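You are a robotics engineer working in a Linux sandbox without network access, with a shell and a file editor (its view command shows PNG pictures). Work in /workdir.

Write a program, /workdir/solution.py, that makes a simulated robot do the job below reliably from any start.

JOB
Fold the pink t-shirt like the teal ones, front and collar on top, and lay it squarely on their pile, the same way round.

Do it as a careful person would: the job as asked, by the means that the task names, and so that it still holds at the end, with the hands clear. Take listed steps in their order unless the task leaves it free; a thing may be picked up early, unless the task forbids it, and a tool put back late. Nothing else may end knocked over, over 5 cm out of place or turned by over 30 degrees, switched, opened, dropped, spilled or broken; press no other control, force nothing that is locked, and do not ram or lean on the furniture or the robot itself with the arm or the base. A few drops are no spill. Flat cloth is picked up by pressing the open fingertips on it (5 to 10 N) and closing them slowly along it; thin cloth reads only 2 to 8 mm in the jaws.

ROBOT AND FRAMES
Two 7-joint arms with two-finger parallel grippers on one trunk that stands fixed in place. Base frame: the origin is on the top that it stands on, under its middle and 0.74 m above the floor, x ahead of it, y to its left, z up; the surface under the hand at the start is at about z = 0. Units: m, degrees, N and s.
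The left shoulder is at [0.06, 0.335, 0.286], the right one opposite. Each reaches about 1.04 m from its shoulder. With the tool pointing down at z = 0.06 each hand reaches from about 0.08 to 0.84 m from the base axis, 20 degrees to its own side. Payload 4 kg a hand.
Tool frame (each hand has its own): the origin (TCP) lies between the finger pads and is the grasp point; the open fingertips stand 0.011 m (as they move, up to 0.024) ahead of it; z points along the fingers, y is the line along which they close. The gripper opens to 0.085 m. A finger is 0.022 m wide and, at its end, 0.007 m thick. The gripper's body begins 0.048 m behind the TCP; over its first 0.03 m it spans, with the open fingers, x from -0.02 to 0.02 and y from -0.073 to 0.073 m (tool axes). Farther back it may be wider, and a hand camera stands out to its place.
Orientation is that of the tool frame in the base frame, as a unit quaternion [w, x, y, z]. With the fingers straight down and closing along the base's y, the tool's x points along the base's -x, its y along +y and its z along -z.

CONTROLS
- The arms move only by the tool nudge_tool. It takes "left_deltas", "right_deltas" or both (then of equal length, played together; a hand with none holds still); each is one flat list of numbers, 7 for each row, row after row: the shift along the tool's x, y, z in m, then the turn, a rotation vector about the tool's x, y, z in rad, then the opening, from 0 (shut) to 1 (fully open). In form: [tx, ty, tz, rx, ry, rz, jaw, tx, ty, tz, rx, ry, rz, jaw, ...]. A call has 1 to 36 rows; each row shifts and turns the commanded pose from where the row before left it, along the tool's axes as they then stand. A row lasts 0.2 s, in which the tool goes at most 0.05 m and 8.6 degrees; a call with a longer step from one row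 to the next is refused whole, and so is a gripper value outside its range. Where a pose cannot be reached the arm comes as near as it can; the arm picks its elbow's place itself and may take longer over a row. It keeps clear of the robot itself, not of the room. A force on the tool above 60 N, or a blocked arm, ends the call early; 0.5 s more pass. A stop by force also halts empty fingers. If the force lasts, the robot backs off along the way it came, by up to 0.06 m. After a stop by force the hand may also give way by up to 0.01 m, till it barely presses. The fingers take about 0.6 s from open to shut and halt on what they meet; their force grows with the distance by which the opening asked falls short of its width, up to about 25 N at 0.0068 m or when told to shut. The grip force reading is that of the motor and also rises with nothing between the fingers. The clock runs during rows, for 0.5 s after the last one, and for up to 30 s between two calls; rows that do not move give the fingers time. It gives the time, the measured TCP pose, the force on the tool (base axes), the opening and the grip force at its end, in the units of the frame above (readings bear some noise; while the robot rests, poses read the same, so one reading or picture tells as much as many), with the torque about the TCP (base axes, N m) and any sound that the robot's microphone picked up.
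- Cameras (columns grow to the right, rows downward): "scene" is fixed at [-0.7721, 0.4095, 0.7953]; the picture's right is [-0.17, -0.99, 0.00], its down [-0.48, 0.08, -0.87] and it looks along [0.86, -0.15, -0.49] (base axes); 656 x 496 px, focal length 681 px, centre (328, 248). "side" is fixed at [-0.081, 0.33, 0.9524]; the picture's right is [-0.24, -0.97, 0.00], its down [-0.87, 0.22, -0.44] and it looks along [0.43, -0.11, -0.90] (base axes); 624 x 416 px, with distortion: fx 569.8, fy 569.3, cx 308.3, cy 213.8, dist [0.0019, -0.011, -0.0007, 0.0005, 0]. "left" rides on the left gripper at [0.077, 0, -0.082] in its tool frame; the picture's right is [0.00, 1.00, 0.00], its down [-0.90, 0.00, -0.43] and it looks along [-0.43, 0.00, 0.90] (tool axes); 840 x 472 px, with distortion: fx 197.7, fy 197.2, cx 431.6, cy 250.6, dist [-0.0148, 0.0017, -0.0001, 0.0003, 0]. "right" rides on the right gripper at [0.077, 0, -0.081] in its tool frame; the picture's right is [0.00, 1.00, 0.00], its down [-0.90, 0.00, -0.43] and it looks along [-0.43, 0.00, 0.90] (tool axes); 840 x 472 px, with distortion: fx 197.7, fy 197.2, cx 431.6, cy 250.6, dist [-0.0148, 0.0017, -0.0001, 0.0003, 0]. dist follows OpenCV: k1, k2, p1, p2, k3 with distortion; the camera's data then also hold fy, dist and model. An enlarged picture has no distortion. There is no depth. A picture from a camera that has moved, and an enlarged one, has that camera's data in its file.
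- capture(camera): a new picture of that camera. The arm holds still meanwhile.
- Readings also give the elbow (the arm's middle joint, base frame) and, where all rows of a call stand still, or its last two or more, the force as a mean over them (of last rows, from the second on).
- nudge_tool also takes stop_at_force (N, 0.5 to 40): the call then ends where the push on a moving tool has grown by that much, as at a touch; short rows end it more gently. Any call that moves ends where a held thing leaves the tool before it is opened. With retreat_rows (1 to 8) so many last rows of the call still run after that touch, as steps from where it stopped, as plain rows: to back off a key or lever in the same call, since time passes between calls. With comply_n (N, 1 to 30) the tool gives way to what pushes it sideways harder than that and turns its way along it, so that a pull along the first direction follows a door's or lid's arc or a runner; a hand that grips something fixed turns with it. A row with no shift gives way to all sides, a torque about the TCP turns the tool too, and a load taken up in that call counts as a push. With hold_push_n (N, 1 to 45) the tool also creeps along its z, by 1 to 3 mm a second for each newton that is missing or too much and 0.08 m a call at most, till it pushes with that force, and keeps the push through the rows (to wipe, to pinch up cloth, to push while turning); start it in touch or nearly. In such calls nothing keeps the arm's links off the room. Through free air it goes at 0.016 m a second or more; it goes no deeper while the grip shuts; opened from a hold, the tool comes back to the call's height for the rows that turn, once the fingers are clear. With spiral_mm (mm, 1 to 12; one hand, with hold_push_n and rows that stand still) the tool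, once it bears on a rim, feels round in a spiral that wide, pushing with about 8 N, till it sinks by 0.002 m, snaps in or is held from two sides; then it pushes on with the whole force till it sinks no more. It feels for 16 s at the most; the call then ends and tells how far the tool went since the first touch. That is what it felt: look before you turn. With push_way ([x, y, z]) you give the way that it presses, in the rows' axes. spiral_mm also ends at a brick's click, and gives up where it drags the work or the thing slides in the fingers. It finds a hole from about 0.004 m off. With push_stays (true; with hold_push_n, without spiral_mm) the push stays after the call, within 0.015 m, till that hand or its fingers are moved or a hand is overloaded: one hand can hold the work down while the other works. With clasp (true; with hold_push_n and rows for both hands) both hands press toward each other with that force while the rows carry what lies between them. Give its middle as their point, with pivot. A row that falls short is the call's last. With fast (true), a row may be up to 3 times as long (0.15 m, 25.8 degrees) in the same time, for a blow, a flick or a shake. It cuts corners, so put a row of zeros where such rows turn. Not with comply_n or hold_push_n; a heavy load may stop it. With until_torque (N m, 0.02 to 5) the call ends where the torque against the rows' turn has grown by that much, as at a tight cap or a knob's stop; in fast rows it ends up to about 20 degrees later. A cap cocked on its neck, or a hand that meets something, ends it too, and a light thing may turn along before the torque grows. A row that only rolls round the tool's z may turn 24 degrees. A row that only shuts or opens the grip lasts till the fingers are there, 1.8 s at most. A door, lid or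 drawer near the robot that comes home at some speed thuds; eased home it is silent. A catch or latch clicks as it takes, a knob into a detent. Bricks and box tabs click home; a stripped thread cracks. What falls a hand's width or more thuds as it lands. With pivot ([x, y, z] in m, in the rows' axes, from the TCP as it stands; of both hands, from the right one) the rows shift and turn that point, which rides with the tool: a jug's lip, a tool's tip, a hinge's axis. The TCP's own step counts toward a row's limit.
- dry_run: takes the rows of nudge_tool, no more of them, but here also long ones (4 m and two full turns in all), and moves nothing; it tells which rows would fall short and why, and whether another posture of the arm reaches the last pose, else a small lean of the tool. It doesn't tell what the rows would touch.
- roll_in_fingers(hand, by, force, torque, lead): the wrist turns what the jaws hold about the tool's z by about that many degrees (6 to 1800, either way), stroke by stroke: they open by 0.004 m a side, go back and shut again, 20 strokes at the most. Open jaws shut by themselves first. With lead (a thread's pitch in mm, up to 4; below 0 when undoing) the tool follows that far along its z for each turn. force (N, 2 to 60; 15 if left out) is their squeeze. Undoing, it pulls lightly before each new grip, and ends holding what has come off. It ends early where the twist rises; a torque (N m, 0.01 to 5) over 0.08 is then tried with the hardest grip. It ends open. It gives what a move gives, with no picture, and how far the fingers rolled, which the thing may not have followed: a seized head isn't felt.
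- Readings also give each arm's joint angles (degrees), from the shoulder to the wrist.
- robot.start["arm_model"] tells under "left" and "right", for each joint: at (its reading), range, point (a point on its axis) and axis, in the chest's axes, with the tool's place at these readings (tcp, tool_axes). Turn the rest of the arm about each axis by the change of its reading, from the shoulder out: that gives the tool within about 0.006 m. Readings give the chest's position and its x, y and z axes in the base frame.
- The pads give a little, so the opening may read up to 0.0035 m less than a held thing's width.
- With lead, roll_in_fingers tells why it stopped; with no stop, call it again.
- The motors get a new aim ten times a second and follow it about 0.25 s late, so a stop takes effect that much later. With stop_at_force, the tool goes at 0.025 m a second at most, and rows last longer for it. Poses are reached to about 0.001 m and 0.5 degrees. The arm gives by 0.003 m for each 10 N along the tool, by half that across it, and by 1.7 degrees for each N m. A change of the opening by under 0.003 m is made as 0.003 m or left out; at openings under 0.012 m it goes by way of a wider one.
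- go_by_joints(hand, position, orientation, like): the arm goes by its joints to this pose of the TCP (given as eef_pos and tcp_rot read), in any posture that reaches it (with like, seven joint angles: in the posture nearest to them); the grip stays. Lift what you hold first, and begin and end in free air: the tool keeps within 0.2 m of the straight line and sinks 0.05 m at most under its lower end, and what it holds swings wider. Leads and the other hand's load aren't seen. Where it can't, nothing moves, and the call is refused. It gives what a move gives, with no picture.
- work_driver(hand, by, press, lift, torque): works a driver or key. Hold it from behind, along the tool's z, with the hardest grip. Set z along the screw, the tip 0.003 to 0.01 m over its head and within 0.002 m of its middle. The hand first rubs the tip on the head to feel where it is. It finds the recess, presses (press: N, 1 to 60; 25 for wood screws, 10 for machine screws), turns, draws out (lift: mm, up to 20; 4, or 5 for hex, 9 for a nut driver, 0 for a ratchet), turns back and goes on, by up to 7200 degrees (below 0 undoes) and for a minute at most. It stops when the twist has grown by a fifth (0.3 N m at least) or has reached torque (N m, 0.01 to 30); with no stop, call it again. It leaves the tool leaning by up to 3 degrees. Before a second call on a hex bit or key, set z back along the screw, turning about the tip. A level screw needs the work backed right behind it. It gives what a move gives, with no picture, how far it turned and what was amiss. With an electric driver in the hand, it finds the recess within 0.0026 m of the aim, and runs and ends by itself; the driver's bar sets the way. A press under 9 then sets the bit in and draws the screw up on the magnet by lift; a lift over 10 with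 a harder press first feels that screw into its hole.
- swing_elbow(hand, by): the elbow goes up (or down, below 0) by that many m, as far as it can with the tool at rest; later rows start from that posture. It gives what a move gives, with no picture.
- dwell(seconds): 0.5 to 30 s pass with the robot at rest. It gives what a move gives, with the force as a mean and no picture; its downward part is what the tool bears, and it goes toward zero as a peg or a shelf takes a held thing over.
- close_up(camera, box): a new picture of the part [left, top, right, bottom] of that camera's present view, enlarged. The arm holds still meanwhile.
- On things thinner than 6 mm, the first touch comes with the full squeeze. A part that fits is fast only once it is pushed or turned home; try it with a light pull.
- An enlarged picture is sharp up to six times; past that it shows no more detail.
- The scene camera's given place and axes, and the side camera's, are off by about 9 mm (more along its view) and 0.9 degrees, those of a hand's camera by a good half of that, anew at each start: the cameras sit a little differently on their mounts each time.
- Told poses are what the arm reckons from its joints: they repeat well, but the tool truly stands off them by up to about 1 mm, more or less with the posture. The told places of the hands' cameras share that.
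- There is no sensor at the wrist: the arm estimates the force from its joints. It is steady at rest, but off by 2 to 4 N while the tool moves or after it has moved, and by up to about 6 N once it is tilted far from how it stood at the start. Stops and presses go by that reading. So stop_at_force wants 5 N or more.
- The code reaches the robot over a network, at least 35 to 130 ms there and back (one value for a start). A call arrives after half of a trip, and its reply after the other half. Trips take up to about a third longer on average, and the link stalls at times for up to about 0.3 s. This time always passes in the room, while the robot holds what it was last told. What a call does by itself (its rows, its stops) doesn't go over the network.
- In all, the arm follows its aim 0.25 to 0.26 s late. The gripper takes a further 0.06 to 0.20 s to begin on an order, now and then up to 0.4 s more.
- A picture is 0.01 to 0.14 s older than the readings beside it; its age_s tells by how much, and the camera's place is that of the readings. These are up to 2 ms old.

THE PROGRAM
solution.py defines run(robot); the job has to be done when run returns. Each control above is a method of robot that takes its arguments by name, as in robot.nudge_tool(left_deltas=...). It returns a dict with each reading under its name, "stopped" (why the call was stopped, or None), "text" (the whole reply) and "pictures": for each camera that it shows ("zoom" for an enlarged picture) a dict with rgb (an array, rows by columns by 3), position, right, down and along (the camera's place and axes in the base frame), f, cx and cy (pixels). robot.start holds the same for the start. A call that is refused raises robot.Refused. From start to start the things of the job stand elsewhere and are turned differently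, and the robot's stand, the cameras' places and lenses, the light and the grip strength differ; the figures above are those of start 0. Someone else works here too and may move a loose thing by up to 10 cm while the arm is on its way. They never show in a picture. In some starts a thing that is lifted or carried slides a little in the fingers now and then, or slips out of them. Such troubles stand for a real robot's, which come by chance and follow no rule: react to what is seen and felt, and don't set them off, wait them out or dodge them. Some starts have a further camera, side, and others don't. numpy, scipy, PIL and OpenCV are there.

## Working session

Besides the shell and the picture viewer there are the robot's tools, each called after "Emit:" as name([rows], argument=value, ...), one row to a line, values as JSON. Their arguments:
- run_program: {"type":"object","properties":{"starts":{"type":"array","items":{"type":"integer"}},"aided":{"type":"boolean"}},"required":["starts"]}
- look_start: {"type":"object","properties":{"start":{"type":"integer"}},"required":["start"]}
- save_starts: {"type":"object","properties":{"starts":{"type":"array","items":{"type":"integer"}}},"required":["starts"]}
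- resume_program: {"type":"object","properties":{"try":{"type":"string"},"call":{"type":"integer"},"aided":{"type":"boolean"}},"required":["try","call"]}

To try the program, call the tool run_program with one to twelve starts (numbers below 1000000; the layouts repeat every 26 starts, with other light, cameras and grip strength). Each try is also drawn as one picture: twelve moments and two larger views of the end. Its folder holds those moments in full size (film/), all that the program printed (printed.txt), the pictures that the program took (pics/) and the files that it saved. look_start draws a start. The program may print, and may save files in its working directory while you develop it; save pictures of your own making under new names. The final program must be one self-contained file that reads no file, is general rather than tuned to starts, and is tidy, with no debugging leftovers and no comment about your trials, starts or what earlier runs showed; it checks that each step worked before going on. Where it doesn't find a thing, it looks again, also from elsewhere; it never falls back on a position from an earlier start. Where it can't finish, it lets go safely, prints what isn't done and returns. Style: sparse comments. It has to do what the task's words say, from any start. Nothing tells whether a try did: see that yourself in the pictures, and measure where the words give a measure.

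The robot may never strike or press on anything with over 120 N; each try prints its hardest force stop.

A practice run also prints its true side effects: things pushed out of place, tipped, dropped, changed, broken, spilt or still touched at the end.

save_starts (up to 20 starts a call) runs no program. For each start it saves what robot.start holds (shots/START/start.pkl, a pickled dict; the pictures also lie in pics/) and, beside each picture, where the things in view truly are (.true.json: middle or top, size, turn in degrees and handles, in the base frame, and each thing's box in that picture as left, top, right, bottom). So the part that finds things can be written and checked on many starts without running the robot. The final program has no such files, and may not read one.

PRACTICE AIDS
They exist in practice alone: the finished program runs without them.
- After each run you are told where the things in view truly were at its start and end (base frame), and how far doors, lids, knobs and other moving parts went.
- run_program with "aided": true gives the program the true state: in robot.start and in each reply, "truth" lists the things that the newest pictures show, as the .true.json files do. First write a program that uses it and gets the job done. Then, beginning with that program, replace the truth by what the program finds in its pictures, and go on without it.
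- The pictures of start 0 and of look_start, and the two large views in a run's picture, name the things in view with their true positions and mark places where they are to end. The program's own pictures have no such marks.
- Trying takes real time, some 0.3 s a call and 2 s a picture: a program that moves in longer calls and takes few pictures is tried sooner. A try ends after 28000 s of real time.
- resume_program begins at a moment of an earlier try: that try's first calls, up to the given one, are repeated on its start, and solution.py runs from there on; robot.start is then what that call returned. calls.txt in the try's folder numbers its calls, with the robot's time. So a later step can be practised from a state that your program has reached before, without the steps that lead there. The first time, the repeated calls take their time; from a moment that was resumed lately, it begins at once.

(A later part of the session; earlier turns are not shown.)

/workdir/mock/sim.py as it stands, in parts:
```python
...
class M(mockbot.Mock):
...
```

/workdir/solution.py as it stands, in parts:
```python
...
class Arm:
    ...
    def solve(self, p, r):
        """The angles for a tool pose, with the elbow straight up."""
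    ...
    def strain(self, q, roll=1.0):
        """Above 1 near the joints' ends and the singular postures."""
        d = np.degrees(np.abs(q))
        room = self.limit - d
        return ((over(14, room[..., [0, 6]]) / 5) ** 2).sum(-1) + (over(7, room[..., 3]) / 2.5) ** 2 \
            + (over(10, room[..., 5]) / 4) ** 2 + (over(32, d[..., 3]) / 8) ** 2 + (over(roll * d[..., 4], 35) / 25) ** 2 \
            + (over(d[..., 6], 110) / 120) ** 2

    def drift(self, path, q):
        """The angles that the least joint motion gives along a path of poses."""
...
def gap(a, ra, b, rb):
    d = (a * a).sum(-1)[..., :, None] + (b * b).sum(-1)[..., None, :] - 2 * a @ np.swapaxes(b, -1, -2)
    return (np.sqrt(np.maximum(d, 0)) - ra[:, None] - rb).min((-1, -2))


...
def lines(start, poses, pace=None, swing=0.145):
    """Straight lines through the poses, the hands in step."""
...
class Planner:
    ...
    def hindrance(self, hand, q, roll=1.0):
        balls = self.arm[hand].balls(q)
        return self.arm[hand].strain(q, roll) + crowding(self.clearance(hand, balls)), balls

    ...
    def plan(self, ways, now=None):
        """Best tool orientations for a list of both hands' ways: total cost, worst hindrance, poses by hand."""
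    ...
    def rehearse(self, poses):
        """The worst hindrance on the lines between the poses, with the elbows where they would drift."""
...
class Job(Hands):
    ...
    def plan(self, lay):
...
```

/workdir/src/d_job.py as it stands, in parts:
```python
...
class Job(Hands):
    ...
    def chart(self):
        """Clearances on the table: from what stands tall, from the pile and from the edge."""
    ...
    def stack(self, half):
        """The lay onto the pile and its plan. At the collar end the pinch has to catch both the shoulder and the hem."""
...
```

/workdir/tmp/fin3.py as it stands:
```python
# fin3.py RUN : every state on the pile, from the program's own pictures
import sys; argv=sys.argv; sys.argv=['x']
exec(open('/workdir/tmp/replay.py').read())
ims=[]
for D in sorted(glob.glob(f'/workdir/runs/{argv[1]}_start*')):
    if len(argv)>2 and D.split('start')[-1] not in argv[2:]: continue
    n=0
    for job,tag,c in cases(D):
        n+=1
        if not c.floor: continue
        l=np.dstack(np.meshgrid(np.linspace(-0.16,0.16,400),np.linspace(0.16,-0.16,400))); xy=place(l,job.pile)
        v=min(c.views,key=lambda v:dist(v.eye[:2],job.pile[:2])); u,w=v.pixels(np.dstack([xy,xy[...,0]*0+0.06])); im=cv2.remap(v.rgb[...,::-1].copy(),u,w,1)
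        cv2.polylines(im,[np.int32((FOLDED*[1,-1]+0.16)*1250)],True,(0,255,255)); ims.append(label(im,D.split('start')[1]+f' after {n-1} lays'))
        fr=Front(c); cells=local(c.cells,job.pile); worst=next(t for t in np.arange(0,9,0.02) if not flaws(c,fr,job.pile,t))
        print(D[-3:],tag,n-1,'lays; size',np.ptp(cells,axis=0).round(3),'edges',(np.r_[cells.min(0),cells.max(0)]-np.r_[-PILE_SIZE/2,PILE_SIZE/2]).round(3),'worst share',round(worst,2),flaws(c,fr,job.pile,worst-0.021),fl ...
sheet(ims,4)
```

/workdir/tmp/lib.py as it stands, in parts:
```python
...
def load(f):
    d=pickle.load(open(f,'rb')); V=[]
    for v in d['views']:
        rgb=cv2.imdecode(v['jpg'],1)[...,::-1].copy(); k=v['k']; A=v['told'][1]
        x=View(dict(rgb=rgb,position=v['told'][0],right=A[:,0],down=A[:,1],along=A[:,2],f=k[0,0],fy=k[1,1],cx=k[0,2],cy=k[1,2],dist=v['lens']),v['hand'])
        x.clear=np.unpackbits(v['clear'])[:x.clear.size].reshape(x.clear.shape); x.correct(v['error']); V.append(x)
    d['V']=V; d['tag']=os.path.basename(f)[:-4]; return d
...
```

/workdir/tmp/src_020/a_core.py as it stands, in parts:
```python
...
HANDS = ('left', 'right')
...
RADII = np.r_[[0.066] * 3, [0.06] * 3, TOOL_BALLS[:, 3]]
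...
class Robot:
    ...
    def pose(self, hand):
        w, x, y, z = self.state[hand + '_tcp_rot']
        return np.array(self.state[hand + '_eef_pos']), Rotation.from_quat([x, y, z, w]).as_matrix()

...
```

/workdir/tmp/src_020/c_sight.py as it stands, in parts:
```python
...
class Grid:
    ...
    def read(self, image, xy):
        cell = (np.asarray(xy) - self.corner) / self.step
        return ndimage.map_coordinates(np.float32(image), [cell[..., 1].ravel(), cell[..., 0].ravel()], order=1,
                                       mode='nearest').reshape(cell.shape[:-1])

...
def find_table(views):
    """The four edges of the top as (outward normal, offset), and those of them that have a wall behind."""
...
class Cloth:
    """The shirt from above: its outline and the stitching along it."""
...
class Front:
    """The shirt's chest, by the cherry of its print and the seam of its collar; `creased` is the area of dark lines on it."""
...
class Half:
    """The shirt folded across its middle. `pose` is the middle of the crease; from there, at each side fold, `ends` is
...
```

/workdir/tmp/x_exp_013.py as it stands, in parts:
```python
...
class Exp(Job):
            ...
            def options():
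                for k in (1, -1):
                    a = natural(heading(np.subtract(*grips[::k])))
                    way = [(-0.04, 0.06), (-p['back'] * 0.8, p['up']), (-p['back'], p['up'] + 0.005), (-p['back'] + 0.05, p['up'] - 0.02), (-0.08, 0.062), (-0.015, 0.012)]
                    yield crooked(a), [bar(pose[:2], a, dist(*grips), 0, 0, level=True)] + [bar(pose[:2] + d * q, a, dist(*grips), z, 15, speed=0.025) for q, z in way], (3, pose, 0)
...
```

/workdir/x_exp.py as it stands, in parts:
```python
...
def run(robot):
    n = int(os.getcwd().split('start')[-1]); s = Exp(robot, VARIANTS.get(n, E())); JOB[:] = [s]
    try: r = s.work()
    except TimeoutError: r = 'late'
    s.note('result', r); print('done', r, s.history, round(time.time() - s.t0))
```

```bash
cd /workdir; cat > tmp/dbg10.py <<'EOF'
import sys,os; sys.path[:0]=['/workdir/mock']
os.system('cat /workdir/src/[a-d]_*.py /workdir/x_exp.py > /workdir/solution.py')
import sim; S=sim.S; import numpy as np
os.system('cp /workdir/tmp/final_020.py /workdir/solution.py')
np.set_printoptions(linewidth=220,suppress=True)
choose=S.Planner.choose
def c2(P,options,rehearsals=4):
    if len(options[0][2])==7:
        for extra,lift,down,end in options:
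            cost,worst,poses=P.plan(lift+down); r=P.rehearse(poses); print('opt',round(extra,1),round(cost,1),round(worst,1),round(r,1))
            if cost+extra<60 and r>4:
                rows=S.lines({h:(poses[h][0]['p'],poses[h][0]['r']) for h in S.HANDS},poses,pace=0.06,swing=0.25); B=[]
                for h in S.HANDS:
                    q=P.arm[h].solve(*(np.array(x) for x in zip(*rows[h]))); a=P.arm[h].drift(rows[h],poses[h][0]['q']); c,b=P.hindrance(h,a,.3); B.append(b); k=c.argmax()
                    print(h,c.round(0).astype(int),'worst',np.degrees(a[k]).round(),'usual',np.degrees(q[k]).round(),'p',rows[h][k][0].round(2),'strain',P.arm[h].strain(a[k],.3).round(1))
                print('gap',(S.gap(B[0],S.RADII,B[1],S.RADII)*1000).astype(int))
    return choose(P,options,rehearsals)
S.Planner.choose=c2
for n in map(int,sys.argv[1:]):
    os.chdir(f'/workdir/tmp/mk/start{n}'); S.run(sim.M(n))
EOF
python3 tmp/dbg10.py 10 6 18
```

```text
opt 115.2 56.4 4.3 4.3
opt 1.6 10.1 0.9 18.2
left [ 0  0  0  0  0  0  0  0  0  0  0  0  0  0  2  7 12 18 18 14  7  0  0  0  0  0  0  0  0  0  0  0] worst [-37. -14.  20. 110. -21. 105. -27.] usual [ -9. -13.  -0. 110. -22. 108. -19.] p [0.13 0.21 0.4 ] strain 0.0
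right [0 0 0 0 0 0 0 0 0 0 0 0 0 0 0 0 0 0 0 0 0 0 0 0 0 0 0 0 0 0 0 0] worst [  0.  33.  -0. 133.   0.  14. 105.] usual [  0.  33.   0. 133.   0.  14. 105.] p [ 0.37 -0.33  0.02] strain 0.0
gap [44 46 49 52 56 59 49 44 41 34 31 32 39 32 29 29 29 24 24 32 37 39 47 56 66 77 69 61 58 58 59 61]
opt 115.2 83.5 22.0 22.0
opt 1.6 32.0 3.9 116.0
left [  0   0   0   0   0   0   0   4  15  33  56  76  95 116 116 107 104 102  84  68  71  69  73  63  62  57  76 110] worst [-139.   46.  116.   86.  156. -111. -211.] usual [-87.   6.   0.  86.  10. 103. -91.] p [0.12 0.05 0.4 ] strain 101.0
right [1 1 0 0 0 0 0 0 0 0 0 0 0 0 0 0 0 0 0 0 0 0 0 0 0 0 0 0] worst [ 37.  25.   7. 140. -19.  40. -13.] usual [ 43.  25.   0. 140. -15.  39. -18.] p [ 0.19 -0.27  0.08] strain 0.8
gap [ 7 -2 11 11 23 19 21 26 25 30 39 29 23 23 23 27 32 38 38 38 30 26 27 29 27 29 29 29]
opt 1.1 11.6 0.5 1.2
opt 108.9 22.8 4.2 61.6
opt 1.1 22.4 8.6 17.1
left [0 0 0 0 0 0 0 0 0 0 0 0 0 0 0 0 0 0 0 0 0 0 0 3 9 2 0 0 0 0 0] worst [ 14.  27. -30. 105.   9.  85. 145.] usual [ -8.  24.   0. 105.   1.  84. 158.] p [0.31 0.3  0.21] strain 0.1
right [0 0 0 0 0 0 0 0 0 0 0 0 0 0 0 0 0 0 0 0 0 0 0 2 8 2 0 0 0 0 0] worst [47. 39. 39. 90.  6. 33. 73.] usual [71. 34.  0. 90. 44. 42. 44.] p [0.12 0.29 0.21] strain 0.0
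gap [18 14 15 19 27 25 28 34 46 36 32 34 41 29 23 23 29 29 29 29 29 37 45 36 26 34 30 35 44 44 44]
opt 108.9 34.1 5.0 5.0
done None ['ends', 'hem', 'half', 'half', 'pile'] 34
opt 110.0 52.4 1.0 1.2
opt 0.4 14.2 2.2 2.0
opt 110.0 55.5 3.8 3.8
opt 0.4 25.1 3.3 4.2
left [0 0 0 0 0 0 0 0 0 0 0 0 0 0 0 0 0 0 0 0 0 0 0 0 0 0 0 0 0 0] worst [-98.   7.  27.  91.   3.  79.   2.] usual [-75.   6.   0.  91.   7.  79.  -1.] p [ 0.19 -0.02  0.36] strain 0.0
right [0 1 0 0 0 0 0 0 0 0 0 0 0 0 0 0 0 0 0 0 0 0 0 0 0 0 0 0 0 0] worst [ 34.  25.   3. 141.  -1.  40.  -6.] usual [ 36.  25.   0. 141.   0.  40.  -8.] p [ 0.16 -0.26  0.08] strain 1.1
gap [ 8  5  7 15 22 13 11 14 24 17 20 30 43 32 28 30 30 28 28 29 29 29 35 42 35 29 27 30 30 30]
done None ['ends', 'hem', 'half', 'pile'] 19
opt 0.2 12.0 1.7 1.7
opt 113.9 47.4 23.3 26.4
opt 0.2 9.8 2.9 2.9
opt 113.9 61.7 31.0 59.4
done None ['ends', 'hem', 'half', 'pile'] 17
```

```bash
cd /workdir; cat > tmp/st.py <<'EOF'
import sys; argv=sys.argv; sys.argv=['x']
exec(open('/workdir/tmp/lib.py').read())
cv2.setNumThreads(1)
class L: start=pickle.load(open('/workdir/shots/0/start.pkl','rb'))
job=Job(L)
# random halved poses near each planned half lay: how often is the stacking feasible?
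for D in sorted(glob.glob(f'/workdir/runs/{argv[1]}_start*')):
    for f in sorted(glob.glob(D+'/k*_half.pkl')):
        d=load(f); first=load(sorted(glob.glob(D+'/k*.pkl'))[0]); job.edges,job.planner.walls=find_table(first['V']); job.pile=d['pile']; job.chart()
        c=Cloth(d['V'],d['spot'],d['edges']); 
        if not c.found: continue
        h=Half(c,Front(c))
        if h.found:
            lay,plan=job.stack(h); print(D[-3:],int(D[-3:])%26,h.good,round(plan.cost,1),round(plan.worst,1),flush=True)
EOF
export OMP_NUM_THREADS=1; python3 tmp/st.py 018 > tmp/a.txt 2>&1 & (python3 tmp/st.py 017; python3 tmp/st.py 021) > tmp/b.txt 2>&1; wait; cat tmp/a.txt tmp/b.txt | paste - - - -
```

```text
182 0 True 9.9 0.0	182 0 True 10.1 0.1	183 1 True 10.1 0.1	183 1 False 12.8 2.7
185 3 True 6.8 0.0	185 3 False 8.1 0.0	186 4 True 8.2 0.0	186 4 True 11.7 0.0
188 6 True 7.2 0.4	188 6 True 7.4 0.4	190 8 True 21.4 5.1	190 8 True 22.7 3.6
191 9 True 7.1 1.3	193 11 True 7.3 0.0	194 12 True 10.8 0.4	194 12 True 9.6 0.2
197 15 True 5.6 0.1	200 18 True 7.0 0.1	203 21 True 6.4 0.2	157 1 True 18.6 4.8
158 2 True 9.8 0.2	160 4 True 8.1 0.0	161 5 True 10.5 0.0	163 7 True 10.5 0.4
165 9 True 5.5 0.1	167 11 False 7.3 0.0	168 12 True 8.3 0.2	170 14 True 7.7 0.0
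178 22 True 5.5 0.1	181 25 True 9.9 0.8	209 1 True 11.0 1.1	210 2 True 9.8 0.1
213 5 True 10.4 0.0	214 6 True 6.1 0.6	215 7 True 10.9 0.6	220 12 True 9.3 0.1
221 13 False 8.7 0.1	222 14 True 7.7 0.0	225 17 True 13.8 0.4	226 18 True 7.3 0.2
229 21 True 9.6 1.4	243 9 True 7.5 0.7		
```

```bash
cd /workdir; cat > tmp/st2.py <<'EOF'
import sys; argv=sys.argv; sys.argv=['x']
exec(open('/workdir/tmp/lib.py').read())
cv2.setNumThreads(1); np.set_printoptions(linewidth=220,suppress=True)
class L: start=pickle.load(open('/workdir/shots/0/start.pkl','rb'))
job=Job(L); choose=Planner.choose
def c2(P,options,rehearsals=4):
    for extra,lift,down,end in options:
        cost,worst,poses=P.plan(lift+down); r=P.rehearse(poses); print('opt',round(extra,1),round(cost,1),round(worst,1),round(r,1))
        if cost+extra<60 and r>2:
            rows=lines({h:(poses[h][0]['p'],poses[h][0]['r']) for h in HANDS},poses,pace=0.06,swing=0.25); B=[]
            for h in HANDS:
                q=P.arm[h].solve(*(np.array(x) for x in zip(*rows[h]))); a=P.arm[h].drift(rows[h],poses[h][0]['q']); c,b=P.hindrance(h,a,.3); B.append(b); k=c.argmax()
                print(' ',h,c.round(0).astype(int),'worst',np.degrees(a[k]).round(),'usual',np.degrees(q[k]).round(),'p',rows[h][k][0].round(2),'strain',P.arm[h].strain(a[k],.3).round(1))
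            print('  gap',(gap(B[0],RADII,B[1],RADII)*1000).astype(int))
    return choose(P,options,rehearsals)
Planner.choose=c2
for D in argv[1:]:
    D='/workdir/runs/'+D
    for f in sorted(glob.glob(D+'/k*_half.pkl')):
        d=load(f); first=load(sorted(glob.glob(D+'/k*.pkl'))[0]); job.edges,job.planner.walls=find_table(first['V']); job.pile=d['pile']; job.chart()
        c=Cloth(d['V'],d['spot'],d['edges']); h=Half(c,Front(c))
        if h.found: print(D,job.pile.round(2),h.pose.round(2)); lay,plan=job.stack(h)
EOF
python3 tmp/st2.py 018_start190 017_start157; grep 'pile plan' runs/018_start190/log.txt runs/017_start157/log.txt | cut -c1-150
```

```text
/workdir/runs/018_start190 [0.27 0.11 2.94] [ 0.17 -0.27  0.54]
opt 107.4 41.4 21.4 54.4
opt 0.5 16.3 2.4 9.1
  left [0 0 0 0 0 0 0 0 0 0 0 0 0 0 1 3 6 9 9 9 4 0 0 0 0 0 0 0 0 0 0 0] worst [-50. -15.  24. 103. -11.  96. -18.] usual [-16. -13.  -0. 103. -16.  98.  -7.] p [0.21 0.2  0.4 ] strain 0.0
  right [1 1 0 0 0 0 0 0 0 0 0 0 0 0 0 0 0 0 0 0 0 0 0 0 0 0 0 0 0 0 0 0] worst [ 11.  35.  -0. 141. -17.  23.  -3.] usual [ 11.  35.   0. 141. -17.  23.  -3.] p [ 0.23 -0.33  0.02] strain 1.5
  gap [16 22 28 36 41 29 23 22 27 18 15 18 29 21 17 16 19 24 39 30 25 27 27 27 27 27 27 27 29 34 28 25]
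opt 107.4 24.6 8.0 10.9
opt 0.5 18.5 2.7 5.1
  left [0 0 0 0 0 0 0 0 0 0 0 0 0 0 0 0 0 0 0 0 0 0 0 0 0 0 0 0 0 0 0 0] worst [-42.  50.  -0.  97. -39.  50. 136.] usual [-42.  50.   0.  97. -39.  50. 136.] p [ 0.29 -0.08  0.02] strain 0.0
  right [1 1 0 0 0 0 0 0 0 0 0 0 0 0 0 0 0 0 0 0 0 0 0 0 0 0 0 0 0 0 0 0] worst [ 51.  35.  -0. 141.  17.  23.   3.] usual [ 51.  35.   0. 141.  17.  23.   3.] p [ 0.13 -0.18  0.02] strain 1.5
  gap [14  0 -1  8 25 28 24 19 19 26 16 13 16 25 18 16 19 29 29 25 26 32 32 32 32 33 32 32 32 32 32 32]
/workdir/runs/018_start190 [0.27 0.11 2.94] [ 0.17 -0.27  0.23]
opt 4.9 48.8 27.0 51.5
  left [2 0 0 0 0 0 0 0 0 0 0 0 0 0 0 0 0 0 0 0 0 0 0 0 0 0 0 0 0 0 0 0 0 0 0 0 0] worst [-79.  71.   0.  35.  -0.  73. -92.] usual [-79.  71.   0.  35.   0.  73. -92.] p [ 0.2  -0.36  0.02] strain 0.0
  right [ 6  0  0  0  0  0  0  0  0  0  0  0  0  0  0  0  0  0  0  0  3 14 41 41 51 43 48 27 11  3  1  1  0  9 29 43 25] worst [-52. -47.  86.  74.  37.  84.  56.] usual [ 87.  21.   0.  74. -22.  78. 100.] p [0.19 0.17 0.36] strain 0.0
  gap [-34 -33 -15   7  19  21  16  18  27  42  33  32  39  28  28  39  27  27  39  28  22  21  24  24  27  32  39  38  39  39  39  40  43  39  37  37  37]
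opt 1.0 33.7 15.8 21.6
  left [7 0 0 0 0 0 0 0 0 0 0 0 0 0 0 0 0 2 5 5 5 2 0 0 0 0 0 0 0 0 0 0 0] worst [-60.  82.  -0.  11. -10.  90. 107.] usual [-60.  82.   0.  11. -10.  90. 107.] p [ 0.37 -0.32  0.02] strain 6.8
  right [6 3 0 0 0 0 0 0 0 0 0 0 0 0 0 0 0 0 0 0 0 0 0 0 0 0 0 0 0 0 0 0 0] worst [ -0.  35.   0. 144. -13.  21.  -0.] usual [ -0.  35.   0. 144. -13.  21.  -0.] p [ 0.2  -0.35  0.02] strain 5.8
  gap [-12 -12  -2   9  21  19  20  27  22  21  26  37  26  23  27  25  25  28  34  34  24  19  20  29  38  39  39  39  39  40  43  38  37]
opt 7.9 18.7 3.8 5.1
  left [0 0 0 0 0 0 0 0 0 0 0 0 0 0 0 0 0 0 0 0 0 0 0 1 1 1 0 0 0 0 0 0 0 0] worst [-35.  19.  20. 101. -10.  71. 165.] usual [-20.  18.   0. 101.  -4.  70. 159.] p [0.39 0.19 0.23] strain 1.0
  right [3 2 1 1 0 0 0 0 0 0 0 0 0 0 0 0 0 0 0 0 0 0 0 0 0 0 0 0 0 0 0 0 0 0] worst [  29.   44.   -0.  107.    7.   49. -170.] usual [  29.   44.    0.  107.    7.   49. -170.] p [ 0.35 -0.14  0.02] strain 3.2
  gap [19 18 20 25 31 21 19 26 15 15 26 15 15 26 15 15 26 19 21 31 31 31 31 31 29  1  6 11 18 23 14 10 30 30]
opt 4.0 16.1 1.1 3.6
  left [0 0 0 0 0 0 0 0 0 0 0 0 0 0 0 0 0 0 0 0 0 0 0 0 0 0 0 0 0 0 0 0] worst [-44.  61.  -0.  67. -27.  71. 136.] usual [-44.  61.   0.  67. -27.  71. 136.] p [ 0.35 -0.14  0.02] strain 0.0
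  right [0 0 0 0 0 0 0 0 0 0 0 0 0 0 0 0 0 0 0 0 0 0 0 0 0 0 0 0 0 0 0 0] worst [ 40.  35.  -0. 140.  22.  24.   5.] usual [ 40.  35.   0. 140.  22.  24.   5.] p [ 0.16 -0.18  0.02] strain 0.5
  gap [19 21 24 24 19 11 15 27 19 17 21 31 22 22 30 24 25 34 34 25 23  3 14 26 33 41 33 18 18 27 27 27]
/workdir/runs/017_start157 [0.3  0.29 3.13] [ 0.19 -0.27  0.79]
opt 108.8 56.5 1.8 8.8
opt 1.3 17.3 4.8 4.8
  left [0 0 0 0 0 0 0 0 0 0 0 0 0 0 0 0 0 0 0 0 0 0 0 0 0 0 0 0 0 0 0 0 0 0] worst [-15.  26.  27. 138. -11.  39.  22.] usual [  6.  24.   0. 138.   4.  38.   3.] p [0.22 0.36 0.08] strain 0.0
  right [5 1 0 0 0 0 0 0 0 0 0 0 0 0 0 0 0 0 0 0 0 0 0 0 0 0 0 0 0 0 0 0 0 0] worst [ 17.  36.  -0. 136. -21.  27. 172.] usual [ 17.  36.   0. 136. -21.  27. 172.] p [ 0.26 -0.32  0.02] strain 4.7
  gap [25 32 39 46 53 48 48 54 65 58 53 53 56 64 52 43 35 30 28 27 27 27 28 29 37 45 45 45 42 40 32 25 27 29]
opt 108.8 38.6 15.3 47.9
opt 1.3 18.6 2.2 3.2
  left [0 0 0 0 0 0 0 0 0 0 0 0 0 0 0 1 3 3 1 0 0 0 0 0 0 0 0 0 0 0 0] worst [ -33.  -20.   30.  110.  -20.   93. -170.] usual [  15.  -16.   -0.  110.  -26.  100. -151.] p [0.21 0.23 0.4 ] strain 3.2
  right [2 2 0 0 0 0 0 0 0 0 0 0 0 0 0 0 0 0 0 0 0 0 0 0 0 0 0 0 0 0 0] worst [ 55.  35.  -0. 142.   8.  23.   1.] usual [ 55.  35.   0. 142.   8.  23.   1.] p [ 0.14 -0.19  0.02] strain 2.2
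  gap [45 48 52 56 61 56 58 66 79 67 61 60 65 50 40 35 36 36 33 31 29 36 44 38 32 30 29 30 33 38 43]
runs/018_start190/log.txt:[174|1004] pile plan 15.943 4.789 [0.263, 0.043, 4.513] [[0.284, -0.089], [0.128, -0.184]] 0.183 | o [85.1, 85.1] tip [[0.29
runs/018_start190/log.txt:[564|5461] pile plan 15.825 1.764 [0.267, 0.048, 4.569] [[0.338, -0.139], [0.156, -0.18]] 0.187 | o [85.1, 85.1] tip [[0.29,
runs/017_start157/log.txt:[167|1761] pile plan 14.063 0.702 [0.306, 0.356, 1.567] [[0.388, -0.195], [0.26, -0.325]] 0.183 | o [85.1, 85.1] tip [[0.236
```

```bash
cd /workdir; cat src/[a-e]_*.py > final.py; cp final.py solution.py; cp final.py tmp/final_022.py; python3 -c "import solution"; diff tmp/final_020.py final.py
```

```text
1338c1338
<             options = [(cost, lift, down[2::3], end) for side, fold in zip((1, -1), folds)
---
>             options = [(cost, lift, down[3::3], end) for side, fold in zip((1, -1), folds)
1350c1350
<         down; the middle comes back over it and draws the near flap under."""
---
>         down, and is drawn flat; the middle comes back over it and draws the near flap under."""
1352c1352
<         way = [(0.049, 0.337), (-0.101, 0.168), (-0.121, 0.15), (-0.071, 0.138), (-0.001, 0.068), (0.069, 0.02)]
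---
>         way = [(0.07, 0.337), (-0.015, 0.227), (-0.1, 0.165), (-0.167, 0.15), (-0.075, 0.138), (-0.001, 0.068), (0.069, 0.02)]
1380c1380,1383
<         for lay in self.table_lays(cloth, front, half):
---
>         lays = self.table_lays(cloth, front, half)
>         if not cloth.floor:  # a pinch at the pile's rim may shove it
>             lays = sorted(lays, key=lambda lay: self.on_pile(lay.grips, 0.02).any())
>         for lay in lays:
```

Emit:
run_program(starts=[233,234,235,236,237,238,240,241,242,244,245,256])

```text
start 233: the program ran to its end; ended at 224 s after 66 calls; force stops 0; side effects: none; picture: runs/022_start233/film.png
truly, at the start (base frame, m): pink t-shirt middle [0.187, 0.154, 0.028], its own corners (two of the hem, then the upper outer ends) [[0.135, 0.194, 0.002], [0.13, 0.102, 0.002], [0.148, 0.065, 0.001], [0.177, 0.246, 0.001]], the middle of its top edge [0.272, 0.097, 0.002], 20% lying open
truly, at the end (base frame, m): pink t-shirt middle [0.249, -0.368, 0.054], its own corners (two of the hem, then the upper outer ends) [[0.351, -0.37, 0.043], [0.32, -0.419, 0.044], [0.284, -0.375, 0.056], [0.267, -0.414, 0.043]], the middle of its top edge [0.358, -0.387, 0.045], 27% lying open; folded teal t-shirt middle [0.262, -0.366, 0.031], turned -100.0 degrees; folded teal t-shirt middle [0.272, -0.369, 0.01], turned -103.0 degrees
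truly, parts that move: pink mailer right inner wall turns from 90 (shut) to 0 (open) degrees: 0 at the start, 0 to 0 on the way, 0 at the end; pink mailer right wall top turns from 90 (shut) to 0 (open) degrees: 0 at the start, 0 to 0 on the way, 0 at the end; pink mailer right outer wall turns from 90 (shut) to 0 (open) degrees: -0 at the start, -0 to -0 on the way, -0 at the end; pink mailer right back ear turns from 90 (shut) to 0 (open) degrees: 0 at the start, 0 to 0 on the way, 0 at the end; pink mailer right lid wing turns from 90 (shut) to 0 (open) degrees: 0 at the start, 0 to 0 on the way, 0 at the end; pink mailer right front ear turns from 90 (shut) to 0 (open) degrees: -0 at the start, -0 to -0 on the way, -0 at the end
The pink shirt lies folded on the teal pile.

start 234: the program ran to its end; ended at 243 s after 67 calls; force stops 0; side effects: none; picture: runs/022_start234/film.png
truly, at the start (base frame, m): pink t-shirt middle [0.183, 0.16, 0.028], its own corners (two of the hem, then the upper outer ends) [[0.125, 0.19, 0.002], [0.136, 0.099, 0.002], [0.161, 0.066, 0.001], [0.156, 0.249, 0.001]], the middle of its top edge [0.277, 0.121, 0.002], 21% lying open; folded teal t-shirt middle [0.248, -0.147, 0.031], turned -65.0 degrees; folded teal t-shirt middle [0.255, -0.141, 0.01], turned -67.0 degrees; wrapped brownie middle [0.705, 0.1, 0.014], turned -90.0 degrees
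truly, at the end (base frame, m): pink t-shirt middle [0.236, -0.156, 0.056], its own corners (two of the hem, then the upper outer ends) [[0.317, -0.103, 0.043], [0.301, -0.121, 0.043], [0.232, -0.115, 0.048], [0.277, -0.178, 0.069]], the middle of its top edge [0.343, -0.107, 0.047], 27% lying open; folded teal t-shirt middle [0.247, -0.147, 0.031], turned -65.0 degrees; folded teal t-shirt middle [0.255, -0.141, 0.01], turned -67.0 degrees
truly, parts that move: pink mailer right inner wall turns from 90 (shut) to 0 (open) degrees: 0 at the start, 0 to 0 on the way, 0 at the end; pink mailer right front ear turns from 90 (shut) to 0 (open) degrees: -0 at the start, -0 to -0 on the way, -0 at the end; pink mailer right wall top turns from 90 (shut) to 0 (open) degrees: 0 at the start, 0 to 0 on the way, 0 at the end; pink mailer right outer wall turns from 90 (shut) to 0 (open) degrees: -0 at the start, -0 to -0 on the way, -0 at the end
The pink shirt lies folded on the teal pile.

start 235: the program ran to its end; ended at 216 s after 66 calls; force stops 0; side effects: none; picture: runs/022_start235/film.png
truly, at the start (base frame, m): pink t-shirt middle [0.205, -0.03, 0.028], its own corners (two of the hem, then the upper outer ends) [[0.27, -0.031, 0.002], [0.221, 0.046, 0.002], [0.184, 0.065, 0.001], [0.268, -0.098, 0.001]], the middle of its top edge [0.103, -0.034, 0.002], 20% lying open
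truly, at the end (base frame, m): pink t-shirt middle [0.305, 0.293, 0.054], its own corners (two of the hem, then the upper outer ends) [[0.192, 0.26, 0.043], [0.209, 0.316, 0.043], [0.297, 0.265, 0.042], [0.274, 0.334, 0.051]], the middle of its top edge [0.194, 0.303, 0.047], 27% lying open; folded teal t-shirt middle [0.295, 0.294, 0.031], turned 89.0 degrees; folded teal t-shirt middle [0.285, 0.292, 0.01], turned 87.0 degrees
The pink shirt lies folded on the teal pile.

start 236: the program ran to its end; ended at 248 s after 80 calls; force stops 0; side effects: none; picture: runs/022_start236/film.png
truly, at the start (base frame, m): pink t-shirt middle [0.282, -0.033, 0.028], its own corners (two of the hem, then the upper outer ends) [[0.346, -0.049, 0.002], [0.314, 0.038, 0.002], [0.283, 0.064, 0.001], [0.329, -0.114, 0.001]], the middle of its top edge [0.181, -0.015, 0.002], 20% lying open; folded teal t-shirt middle [0.284, 0.344, 0.031], turned 84.0 degrees
truly, at the end (base frame, m): pink t-shirt middle [0.291, 0.345, 0.054], its own corners (two of the hem, then the upper outer ends) [[0.2, 0.346, 0.043], [0.192, 0.402, 0.047], [0.27, 0.328, 0.06], [0.261, 0.395, 0.043]], the middle of its top edge [0.178, 0.358, 0.046], 28% lying open; folded teal t-shirt middle [0.284, 0.344, 0.031], turned 84.0 degrees; folded teal t-shirt middle [0.274, 0.347, 0.01], turned 82.0 degrees
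truly, parts that move: pink mailer right inner wall turns from 90 (shut) to 0 (open) degrees: 0 at the start, 0 to 0 on the way, 0 at the end
The pink shirt lies folded on the teal pile.

start 237: the program ran to its end; ended at 212 s after 66 calls; force stops 0; side effects: none; picture: runs/022_start237/film.png
truly, at the start (base frame, m): pink t-shirt middle [0.222, -0.273, 0.028], its own corners (two of the hem, then the upper outer ends) [[0.275, -0.312, 0.002], [0.278, -0.22, 0.002], [0.258, -0.184, 0.001], [0.235, -0.366, 0.001]], the middle of its top edge [0.135, -0.22, 0.002], 20% lying open; folded teal t-shirt middle [0.282, 0.096, 0.031], turned 87.0 degrees; folded teal t-shirt middle [0.272, 0.096, 0.01], turned 85.0 degrees
truly, at the end (base frame, m): pink t-shirt middle [0.289, 0.095, 0.054], its own corners (two of the hem, then the upper outer ends) [[0.203, 0.1, 0.043], [0.187, 0.138, 0.043], [0.267, 0.064, 0.057], [0.261, 0.141, 0.043]], the middle of its top edge [0.175, 0.106, 0.043], 28% lying open; folded teal t-shirt middle [0.282, 0.096, 0.031], turned 87.0 degrees; folded teal t-shirt middle [0.272, 0.096, 0.01], turned 85.0 degrees
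The pink shirt lies folded on the teal pile.

start 238: the program ran to its end; ended at 586 s after 175 calls; force stops 0; side effects: none; picture: runs/022_start238/film.png
truly, at the start (base frame, m): pink t-shirt middle [0.297, -0.022, 0.028], its own corners (two of the hem, then the upper outer ends) [[0.36, -0.039, 0.002], [0.331, 0.048, 0.002], [0.3, 0.074, 0.001], [0.342, -0.104, 0.001]], the middle of its top edge [0.197, -0.002, 0.002], 20% lying open; folded teal t-shirt middle [0.331, 0.36, 0.031], turned 65.0 degrees; folded teal t-shirt middle [0.322, 0.355, 0.01], turned 62.0 degrees
truly, at the end (base frame, m): pink t-shirt middle [0.342, 0.356, 0.055], its own corners (two of the hem, then the upper outer ends) [[0.259, 0.387, 0.043], [0.253, 0.428, 0.043], [0.312, 0.337, 0.054], [0.349, 0.387, 0.043]], the middle of its top edge [0.234, 0.376, 0.047], 27% lying open; folded teal t-shirt middle [0.328, 0.358, 0.031], turned 68.0 degrees; folded teal t-shirt middle [0.319, 0.354, 0.01], turned 66.0 degrees
The pink shirt lies folded on the teal pile.

start 240: the program ran to its end; ended at 202 s after 68 calls; force stops 0; side effects: none; picture: runs/022_start240/film.png
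truly, at the start (base frame, m): pink t-shirt middle [0.249, -0.205, 0.028], its own corners (two of the hem, then the upper outer ends) [[0.307, -0.235, 0.002], [0.296, -0.144, 0.002], [0.272, -0.111, 0.001], [0.276, -0.294, 0.001]], the middle of its top edge [0.155, -0.165, 0.002], 20% lying open; folded teal t-shirt middle [0.237, 0.098, 0.031], turned 76.0 degrees; folded teal t-shirt middle [0.228, 0.098, 0.01], turned 74.0 degrees
truly, at the end (base frame, m): pink t-shirt middle [0.245, 0.094, 0.055], its own corners (two of the hem, then the upper outer ends) [[0.149, 0.113, 0.043], [0.157, 0.142, 0.043], [0.216, 0.069, 0.054], [0.244, 0.13, 0.043]], the middle of its top edge [0.135, 0.117, 0.046], 27% lying open; folded teal t-shirt middle [0.237, 0.098, 0.031], turned 76.0 degrees; folded teal t-shirt middle [0.228, 0.098, 0.01], turned 74.0 degrees
The pink shirt lies folded on the teal pile.

start 241: the program ran to its end; ended at 205 s after 64 calls; force stops 0; side effects: none; picture: runs/022_start241/film.png
truly, at the start (base frame, m): pink t-shirt middle [0.21, -0.01, 0.028], its own corners (two of the hem, then the upper outer ends) [[0.271, -0.034, 0.002], [0.251, 0.056, 0.002], [0.224, 0.086, 0.001], [0.246, -0.096, 0.001]], the middle of its top edge [0.113, 0.02, 0.002], 20% lying open
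truly, at the end (base frame, m): pink t-shirt middle [0.284, 0.399, 0.055], its own corners (two of the hem, then the upper outer ends) [[0.188, 0.381, 0.043], [0.188, 0.429, 0.043], [0.25, 0.354, 0.055], [0.267, 0.433, 0.043]], the middle of its top edge [0.168, 0.39, 0.048], 27% lying open; folded teal t-shirt middle [0.283, 0.405, 0.031], turned 96.0 degrees; folded teal t-shirt middle [0.271, 0.396, 0.01], turned 94.0 degrees
truly, parts that move: pink mailer right inner wall turns from 90 (shut) to 0 (open) degrees: 0 at the start, 0 to 0 on the way, 0 at the end
The pink shirt lies folded on the teal pile.

start 242: the program ran to its end; ended at 233 s after 67 calls; force stops 0; side effects: none; picture: runs/022_start242/film.png
truly, at the start (base frame, m): pink t-shirt middle [0.205, -0.194, 0.028], its own corners (two of the hem, then the upper outer ends) [[0.27, -0.191, 0.002], [0.215, -0.117, 0.002], [0.178, -0.101, 0.001], [0.273, -0.258, 0.001]], the middle of its top edge [0.103, -0.206, 0.002], 20% lying open; folded teal t-shirt middle [0.269, 0.111, 0.031], turned 78.0 degrees; folded teal t-shirt middle [0.259, 0.113, 0.01], turned 75.0 degrees
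truly, at the end (base frame, m): pink t-shirt middle [0.272, 0.106, 0.054], its own corners (two of the hem, then the upper outer ends) [[0.183, 0.113, 0.043], [0.194, 0.133, 0.043], [0.221, 0.079, 0.051], [0.26, 0.161, 0.042]], the middle of its top edge [0.154, 0.125, 0.042], 28% lying open; folded teal t-shirt middle [0.269, 0.111, 0.031], turned 78.0 degrees; folded teal t-shirt middle [0.259, 0.113, 0.01], turned 75.0 degrees
The pink shirt lies folded on the teal pile.

start 244: the program ran to its end; ended at 638 s after 186 calls; force stops 0; side effects: none; picture: runs/022_start244/film.png
truly, at the start (base frame, m): pink t-shirt middle [0.281, -0.281, 0.028], its own corners (two of the hem, then the upper outer ends) [[0.332, -0.321, 0.002], [0.338, -0.229, 0.002], [0.32, -0.192, 0.001], [0.291, -0.373, 0.001]], the middle of its top edge [0.195, -0.224, 0.002], 21% lying open
truly, at the end (base frame, m): pink t-shirt middle [0.212, 0.128, 0.055], its own corners (two of the hem, then the upper outer ends) [[0.129, 0.128, 0.043], [0.14, 0.176, 0.048], [0.186, 0.112, 0.057], [0.194, 0.164, 0.043]], the middle of its top edge [0.097, 0.112, 0.049], 28% lying open; folded teal t-shirt middle [0.205, 0.132, 0.031], turned 93.0 degrees; folded teal t-shirt middle [0.194, 0.127, 0.01], turned 90.0 degrees
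truly, parts that move: pink mailer right inner wall turns from 90 (shut) to 0 (open) degrees: 0 at the start, 0 to 0 on the way, 0 at the end
The pink shirt lies folded on the teal pile.

start 245: the program ran to its end; ended at 362 s after 121 calls; force stops 0; side effects: none; picture: runs/022_start245/film.png
truly, at the start (base frame, m): pink t-shirt middle [0.177, 0.015, 0.028], its own corners (two of the hem, then the upper outer ends) [[0.184, -0.05, 0.002], [0.254, 0.008, 0.002], [0.268, 0.047, 0.001], [0.117, -0.056, 0.001]], the middle of its top edge [0.16, 0.116, 0.002], 20% lying open; folded teal t-shirt middle [0.433, 0.31, 0.031], turned 20.0 degrees; folded teal t-shirt middle [0.424, 0.313, 0.01], turned 17.0 degrees
truly, at the end (base frame, m): pink t-shirt middle [0.437, 0.301, 0.054], its own corners (two of the hem, then the upper outer ends) [[0.409, 0.387, 0.043], [0.433, 0.419, 0.043], [0.388, 0.302, 0.051], [0.473, 0.331, 0.043]], the middle of its top edge [0.396, 0.406, 0.044], 28% lying open; folded teal t-shirt middle [0.433, 0.31, 0.031], turned 20.0 degrees; folded teal t-shirt middle [0.424, 0.313, 0.01], turned 17.0 degrees
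truly, parts that move: pink mailer right inner wall turns from 90 (shut) to 0 (open) degrees: 0 at the start, 0 to 0 on the way, 0 at the end; pink mailer right wall top turns from 90 (shut) to 0 (open) degrees: 0 at the start, 0 to 0 on the way, 0 at the end; pink mailer right outer wall turns from 90 (shut) to 0 (open) degrees: -0 at the start, -0 to -0 on the way, -0 at the end; pink mailer right front ear turns from 90 (shut) to 0 (open) degrees: -0 at the start, -0 to -0 on the way, -0 at the end
The pink shirt lies folded on the teal pile.

start 256: the program ran to its end; ended at 215 s after 65 calls; force stops 0; side effects: none; picture: runs/022_start256/film.png
truly, at the start (base frame, m): pink t-shirt middle [0.25, -0.195, 0.028], its own corners (two of the hem, then the upper outer ends) [[0.315, -0.204, 0.002], [0.275, -0.122, 0.002], [0.241, -0.099, 0.001], [0.305, -0.271, 0.001]], the middle of its top edge [0.148, -0.188, 0.002], 21% lying open; folded teal t-shirt middle [0.26, 0.065, 0.031], turned 122.0 degrees; folded teal t-shirt middle [0.255, 0.06, 0.01], turned 120.0 degrees
truly, at the end (base frame, m): pink t-shirt middle [0.263, 0.065, 0.053], its own corners (two of the hem, then the upper outer ends) [[0.191, 0.007, 0.043], [0.169, 0.033, 0.043], [0.263, 0.019, 0.052], [0.229, 0.075, 0.043]], the middle of its top edge [0.168, 0.009, 0.047], 29% lying open; folded teal t-shirt middle [0.26, 0.065, 0.031], turned 122.0 degrees; folded teal t-shirt middle [0.255, 0.06, 0.01], turned 120.0 degrees
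The pink shirt lies folded on the teal pile.
```

```bash
cd /workdir; python3 tmp/fin3.py 022
```

```text
233 089_zoom 4 lays; size [0.186 0.227] edges [ 0.005 -0.003  0.002 -0.005] worst share 0.42 ['its collar is not in the middle of the collar end']
234 089_zoom 4 lays; size [0.181 0.229] edges [ 0.007 -0.009 -0.001 -0.009] worst share 0.46 ['it is not square']
235 087_zoom 4 lays; size [0.186 0.228] edges [ 0.004 -0.003  0.001 -0.005] worst share 0.56 ['its collar is not in the middle of the collar end']
236 105_zoom 5 lays; size [0.185 0.224] edges [ 0.002  0.004 -0.002 -0.001] worst share 0.48 ['it is not square']
237 088_zoom 4 lays; size [0.186 0.228] edges [ 0.002  0.001 -0.001  0.   ] worst share 0.66 ['a part sticks out']
238 088_zoom 4 lays; size [0.191 0.223] edges [ 0.006  0.006  0.008 -0.   ] worst share 2.12 ['it is not smooth']
238 216_zoom 12 lays; size [0.186 0.226] edges [ 0.006 -0.005  0.002 -0.008] worst share 0.76 ['its collar is not in the middle of the collar end']
240 091_zoom 4 lays; size [0.184 0.219] edges [ 0.003  0.002 -0.003 -0.008] worst share 0.46 ['it is not square']
241 084_zoom 4 lays; size [0.182 0.223] edges [ 0.003  0.004 -0.004 -0.002] worst share 0.44 ['it is not square']
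242 091_zoom 4 lays; size [0.181 0.23 ] edges [ 0.001  0.002 -0.007  0.003] worst share 0.4 ['its collar is not in the middle of the collar end']
244 159_zoom 8 lays; size [0.172 0.251] edges [ 0.006 -0.038 -0.012 -0.016] worst share 1.58 ['its edges are off those of the pile']
244 227_zoom 12 lays; size [0.192 0.236] edges [-0.003 -0.002  0.     0.005] worst share 0.64 ['its collar is not in the middle of the collar end']
245 153_zoom 10 lays; size [0.183 0.232] edges [ 0.003 -0.    -0.003  0.002] worst share 0.66 ['its collar is not in the middle of the collar end']
256 088_zoom 4 lays; size [0.188 0.219] edges [-0.002  0.005 -0.003 -0.005] worst share 0.44 ['it is not the size of the others']
```

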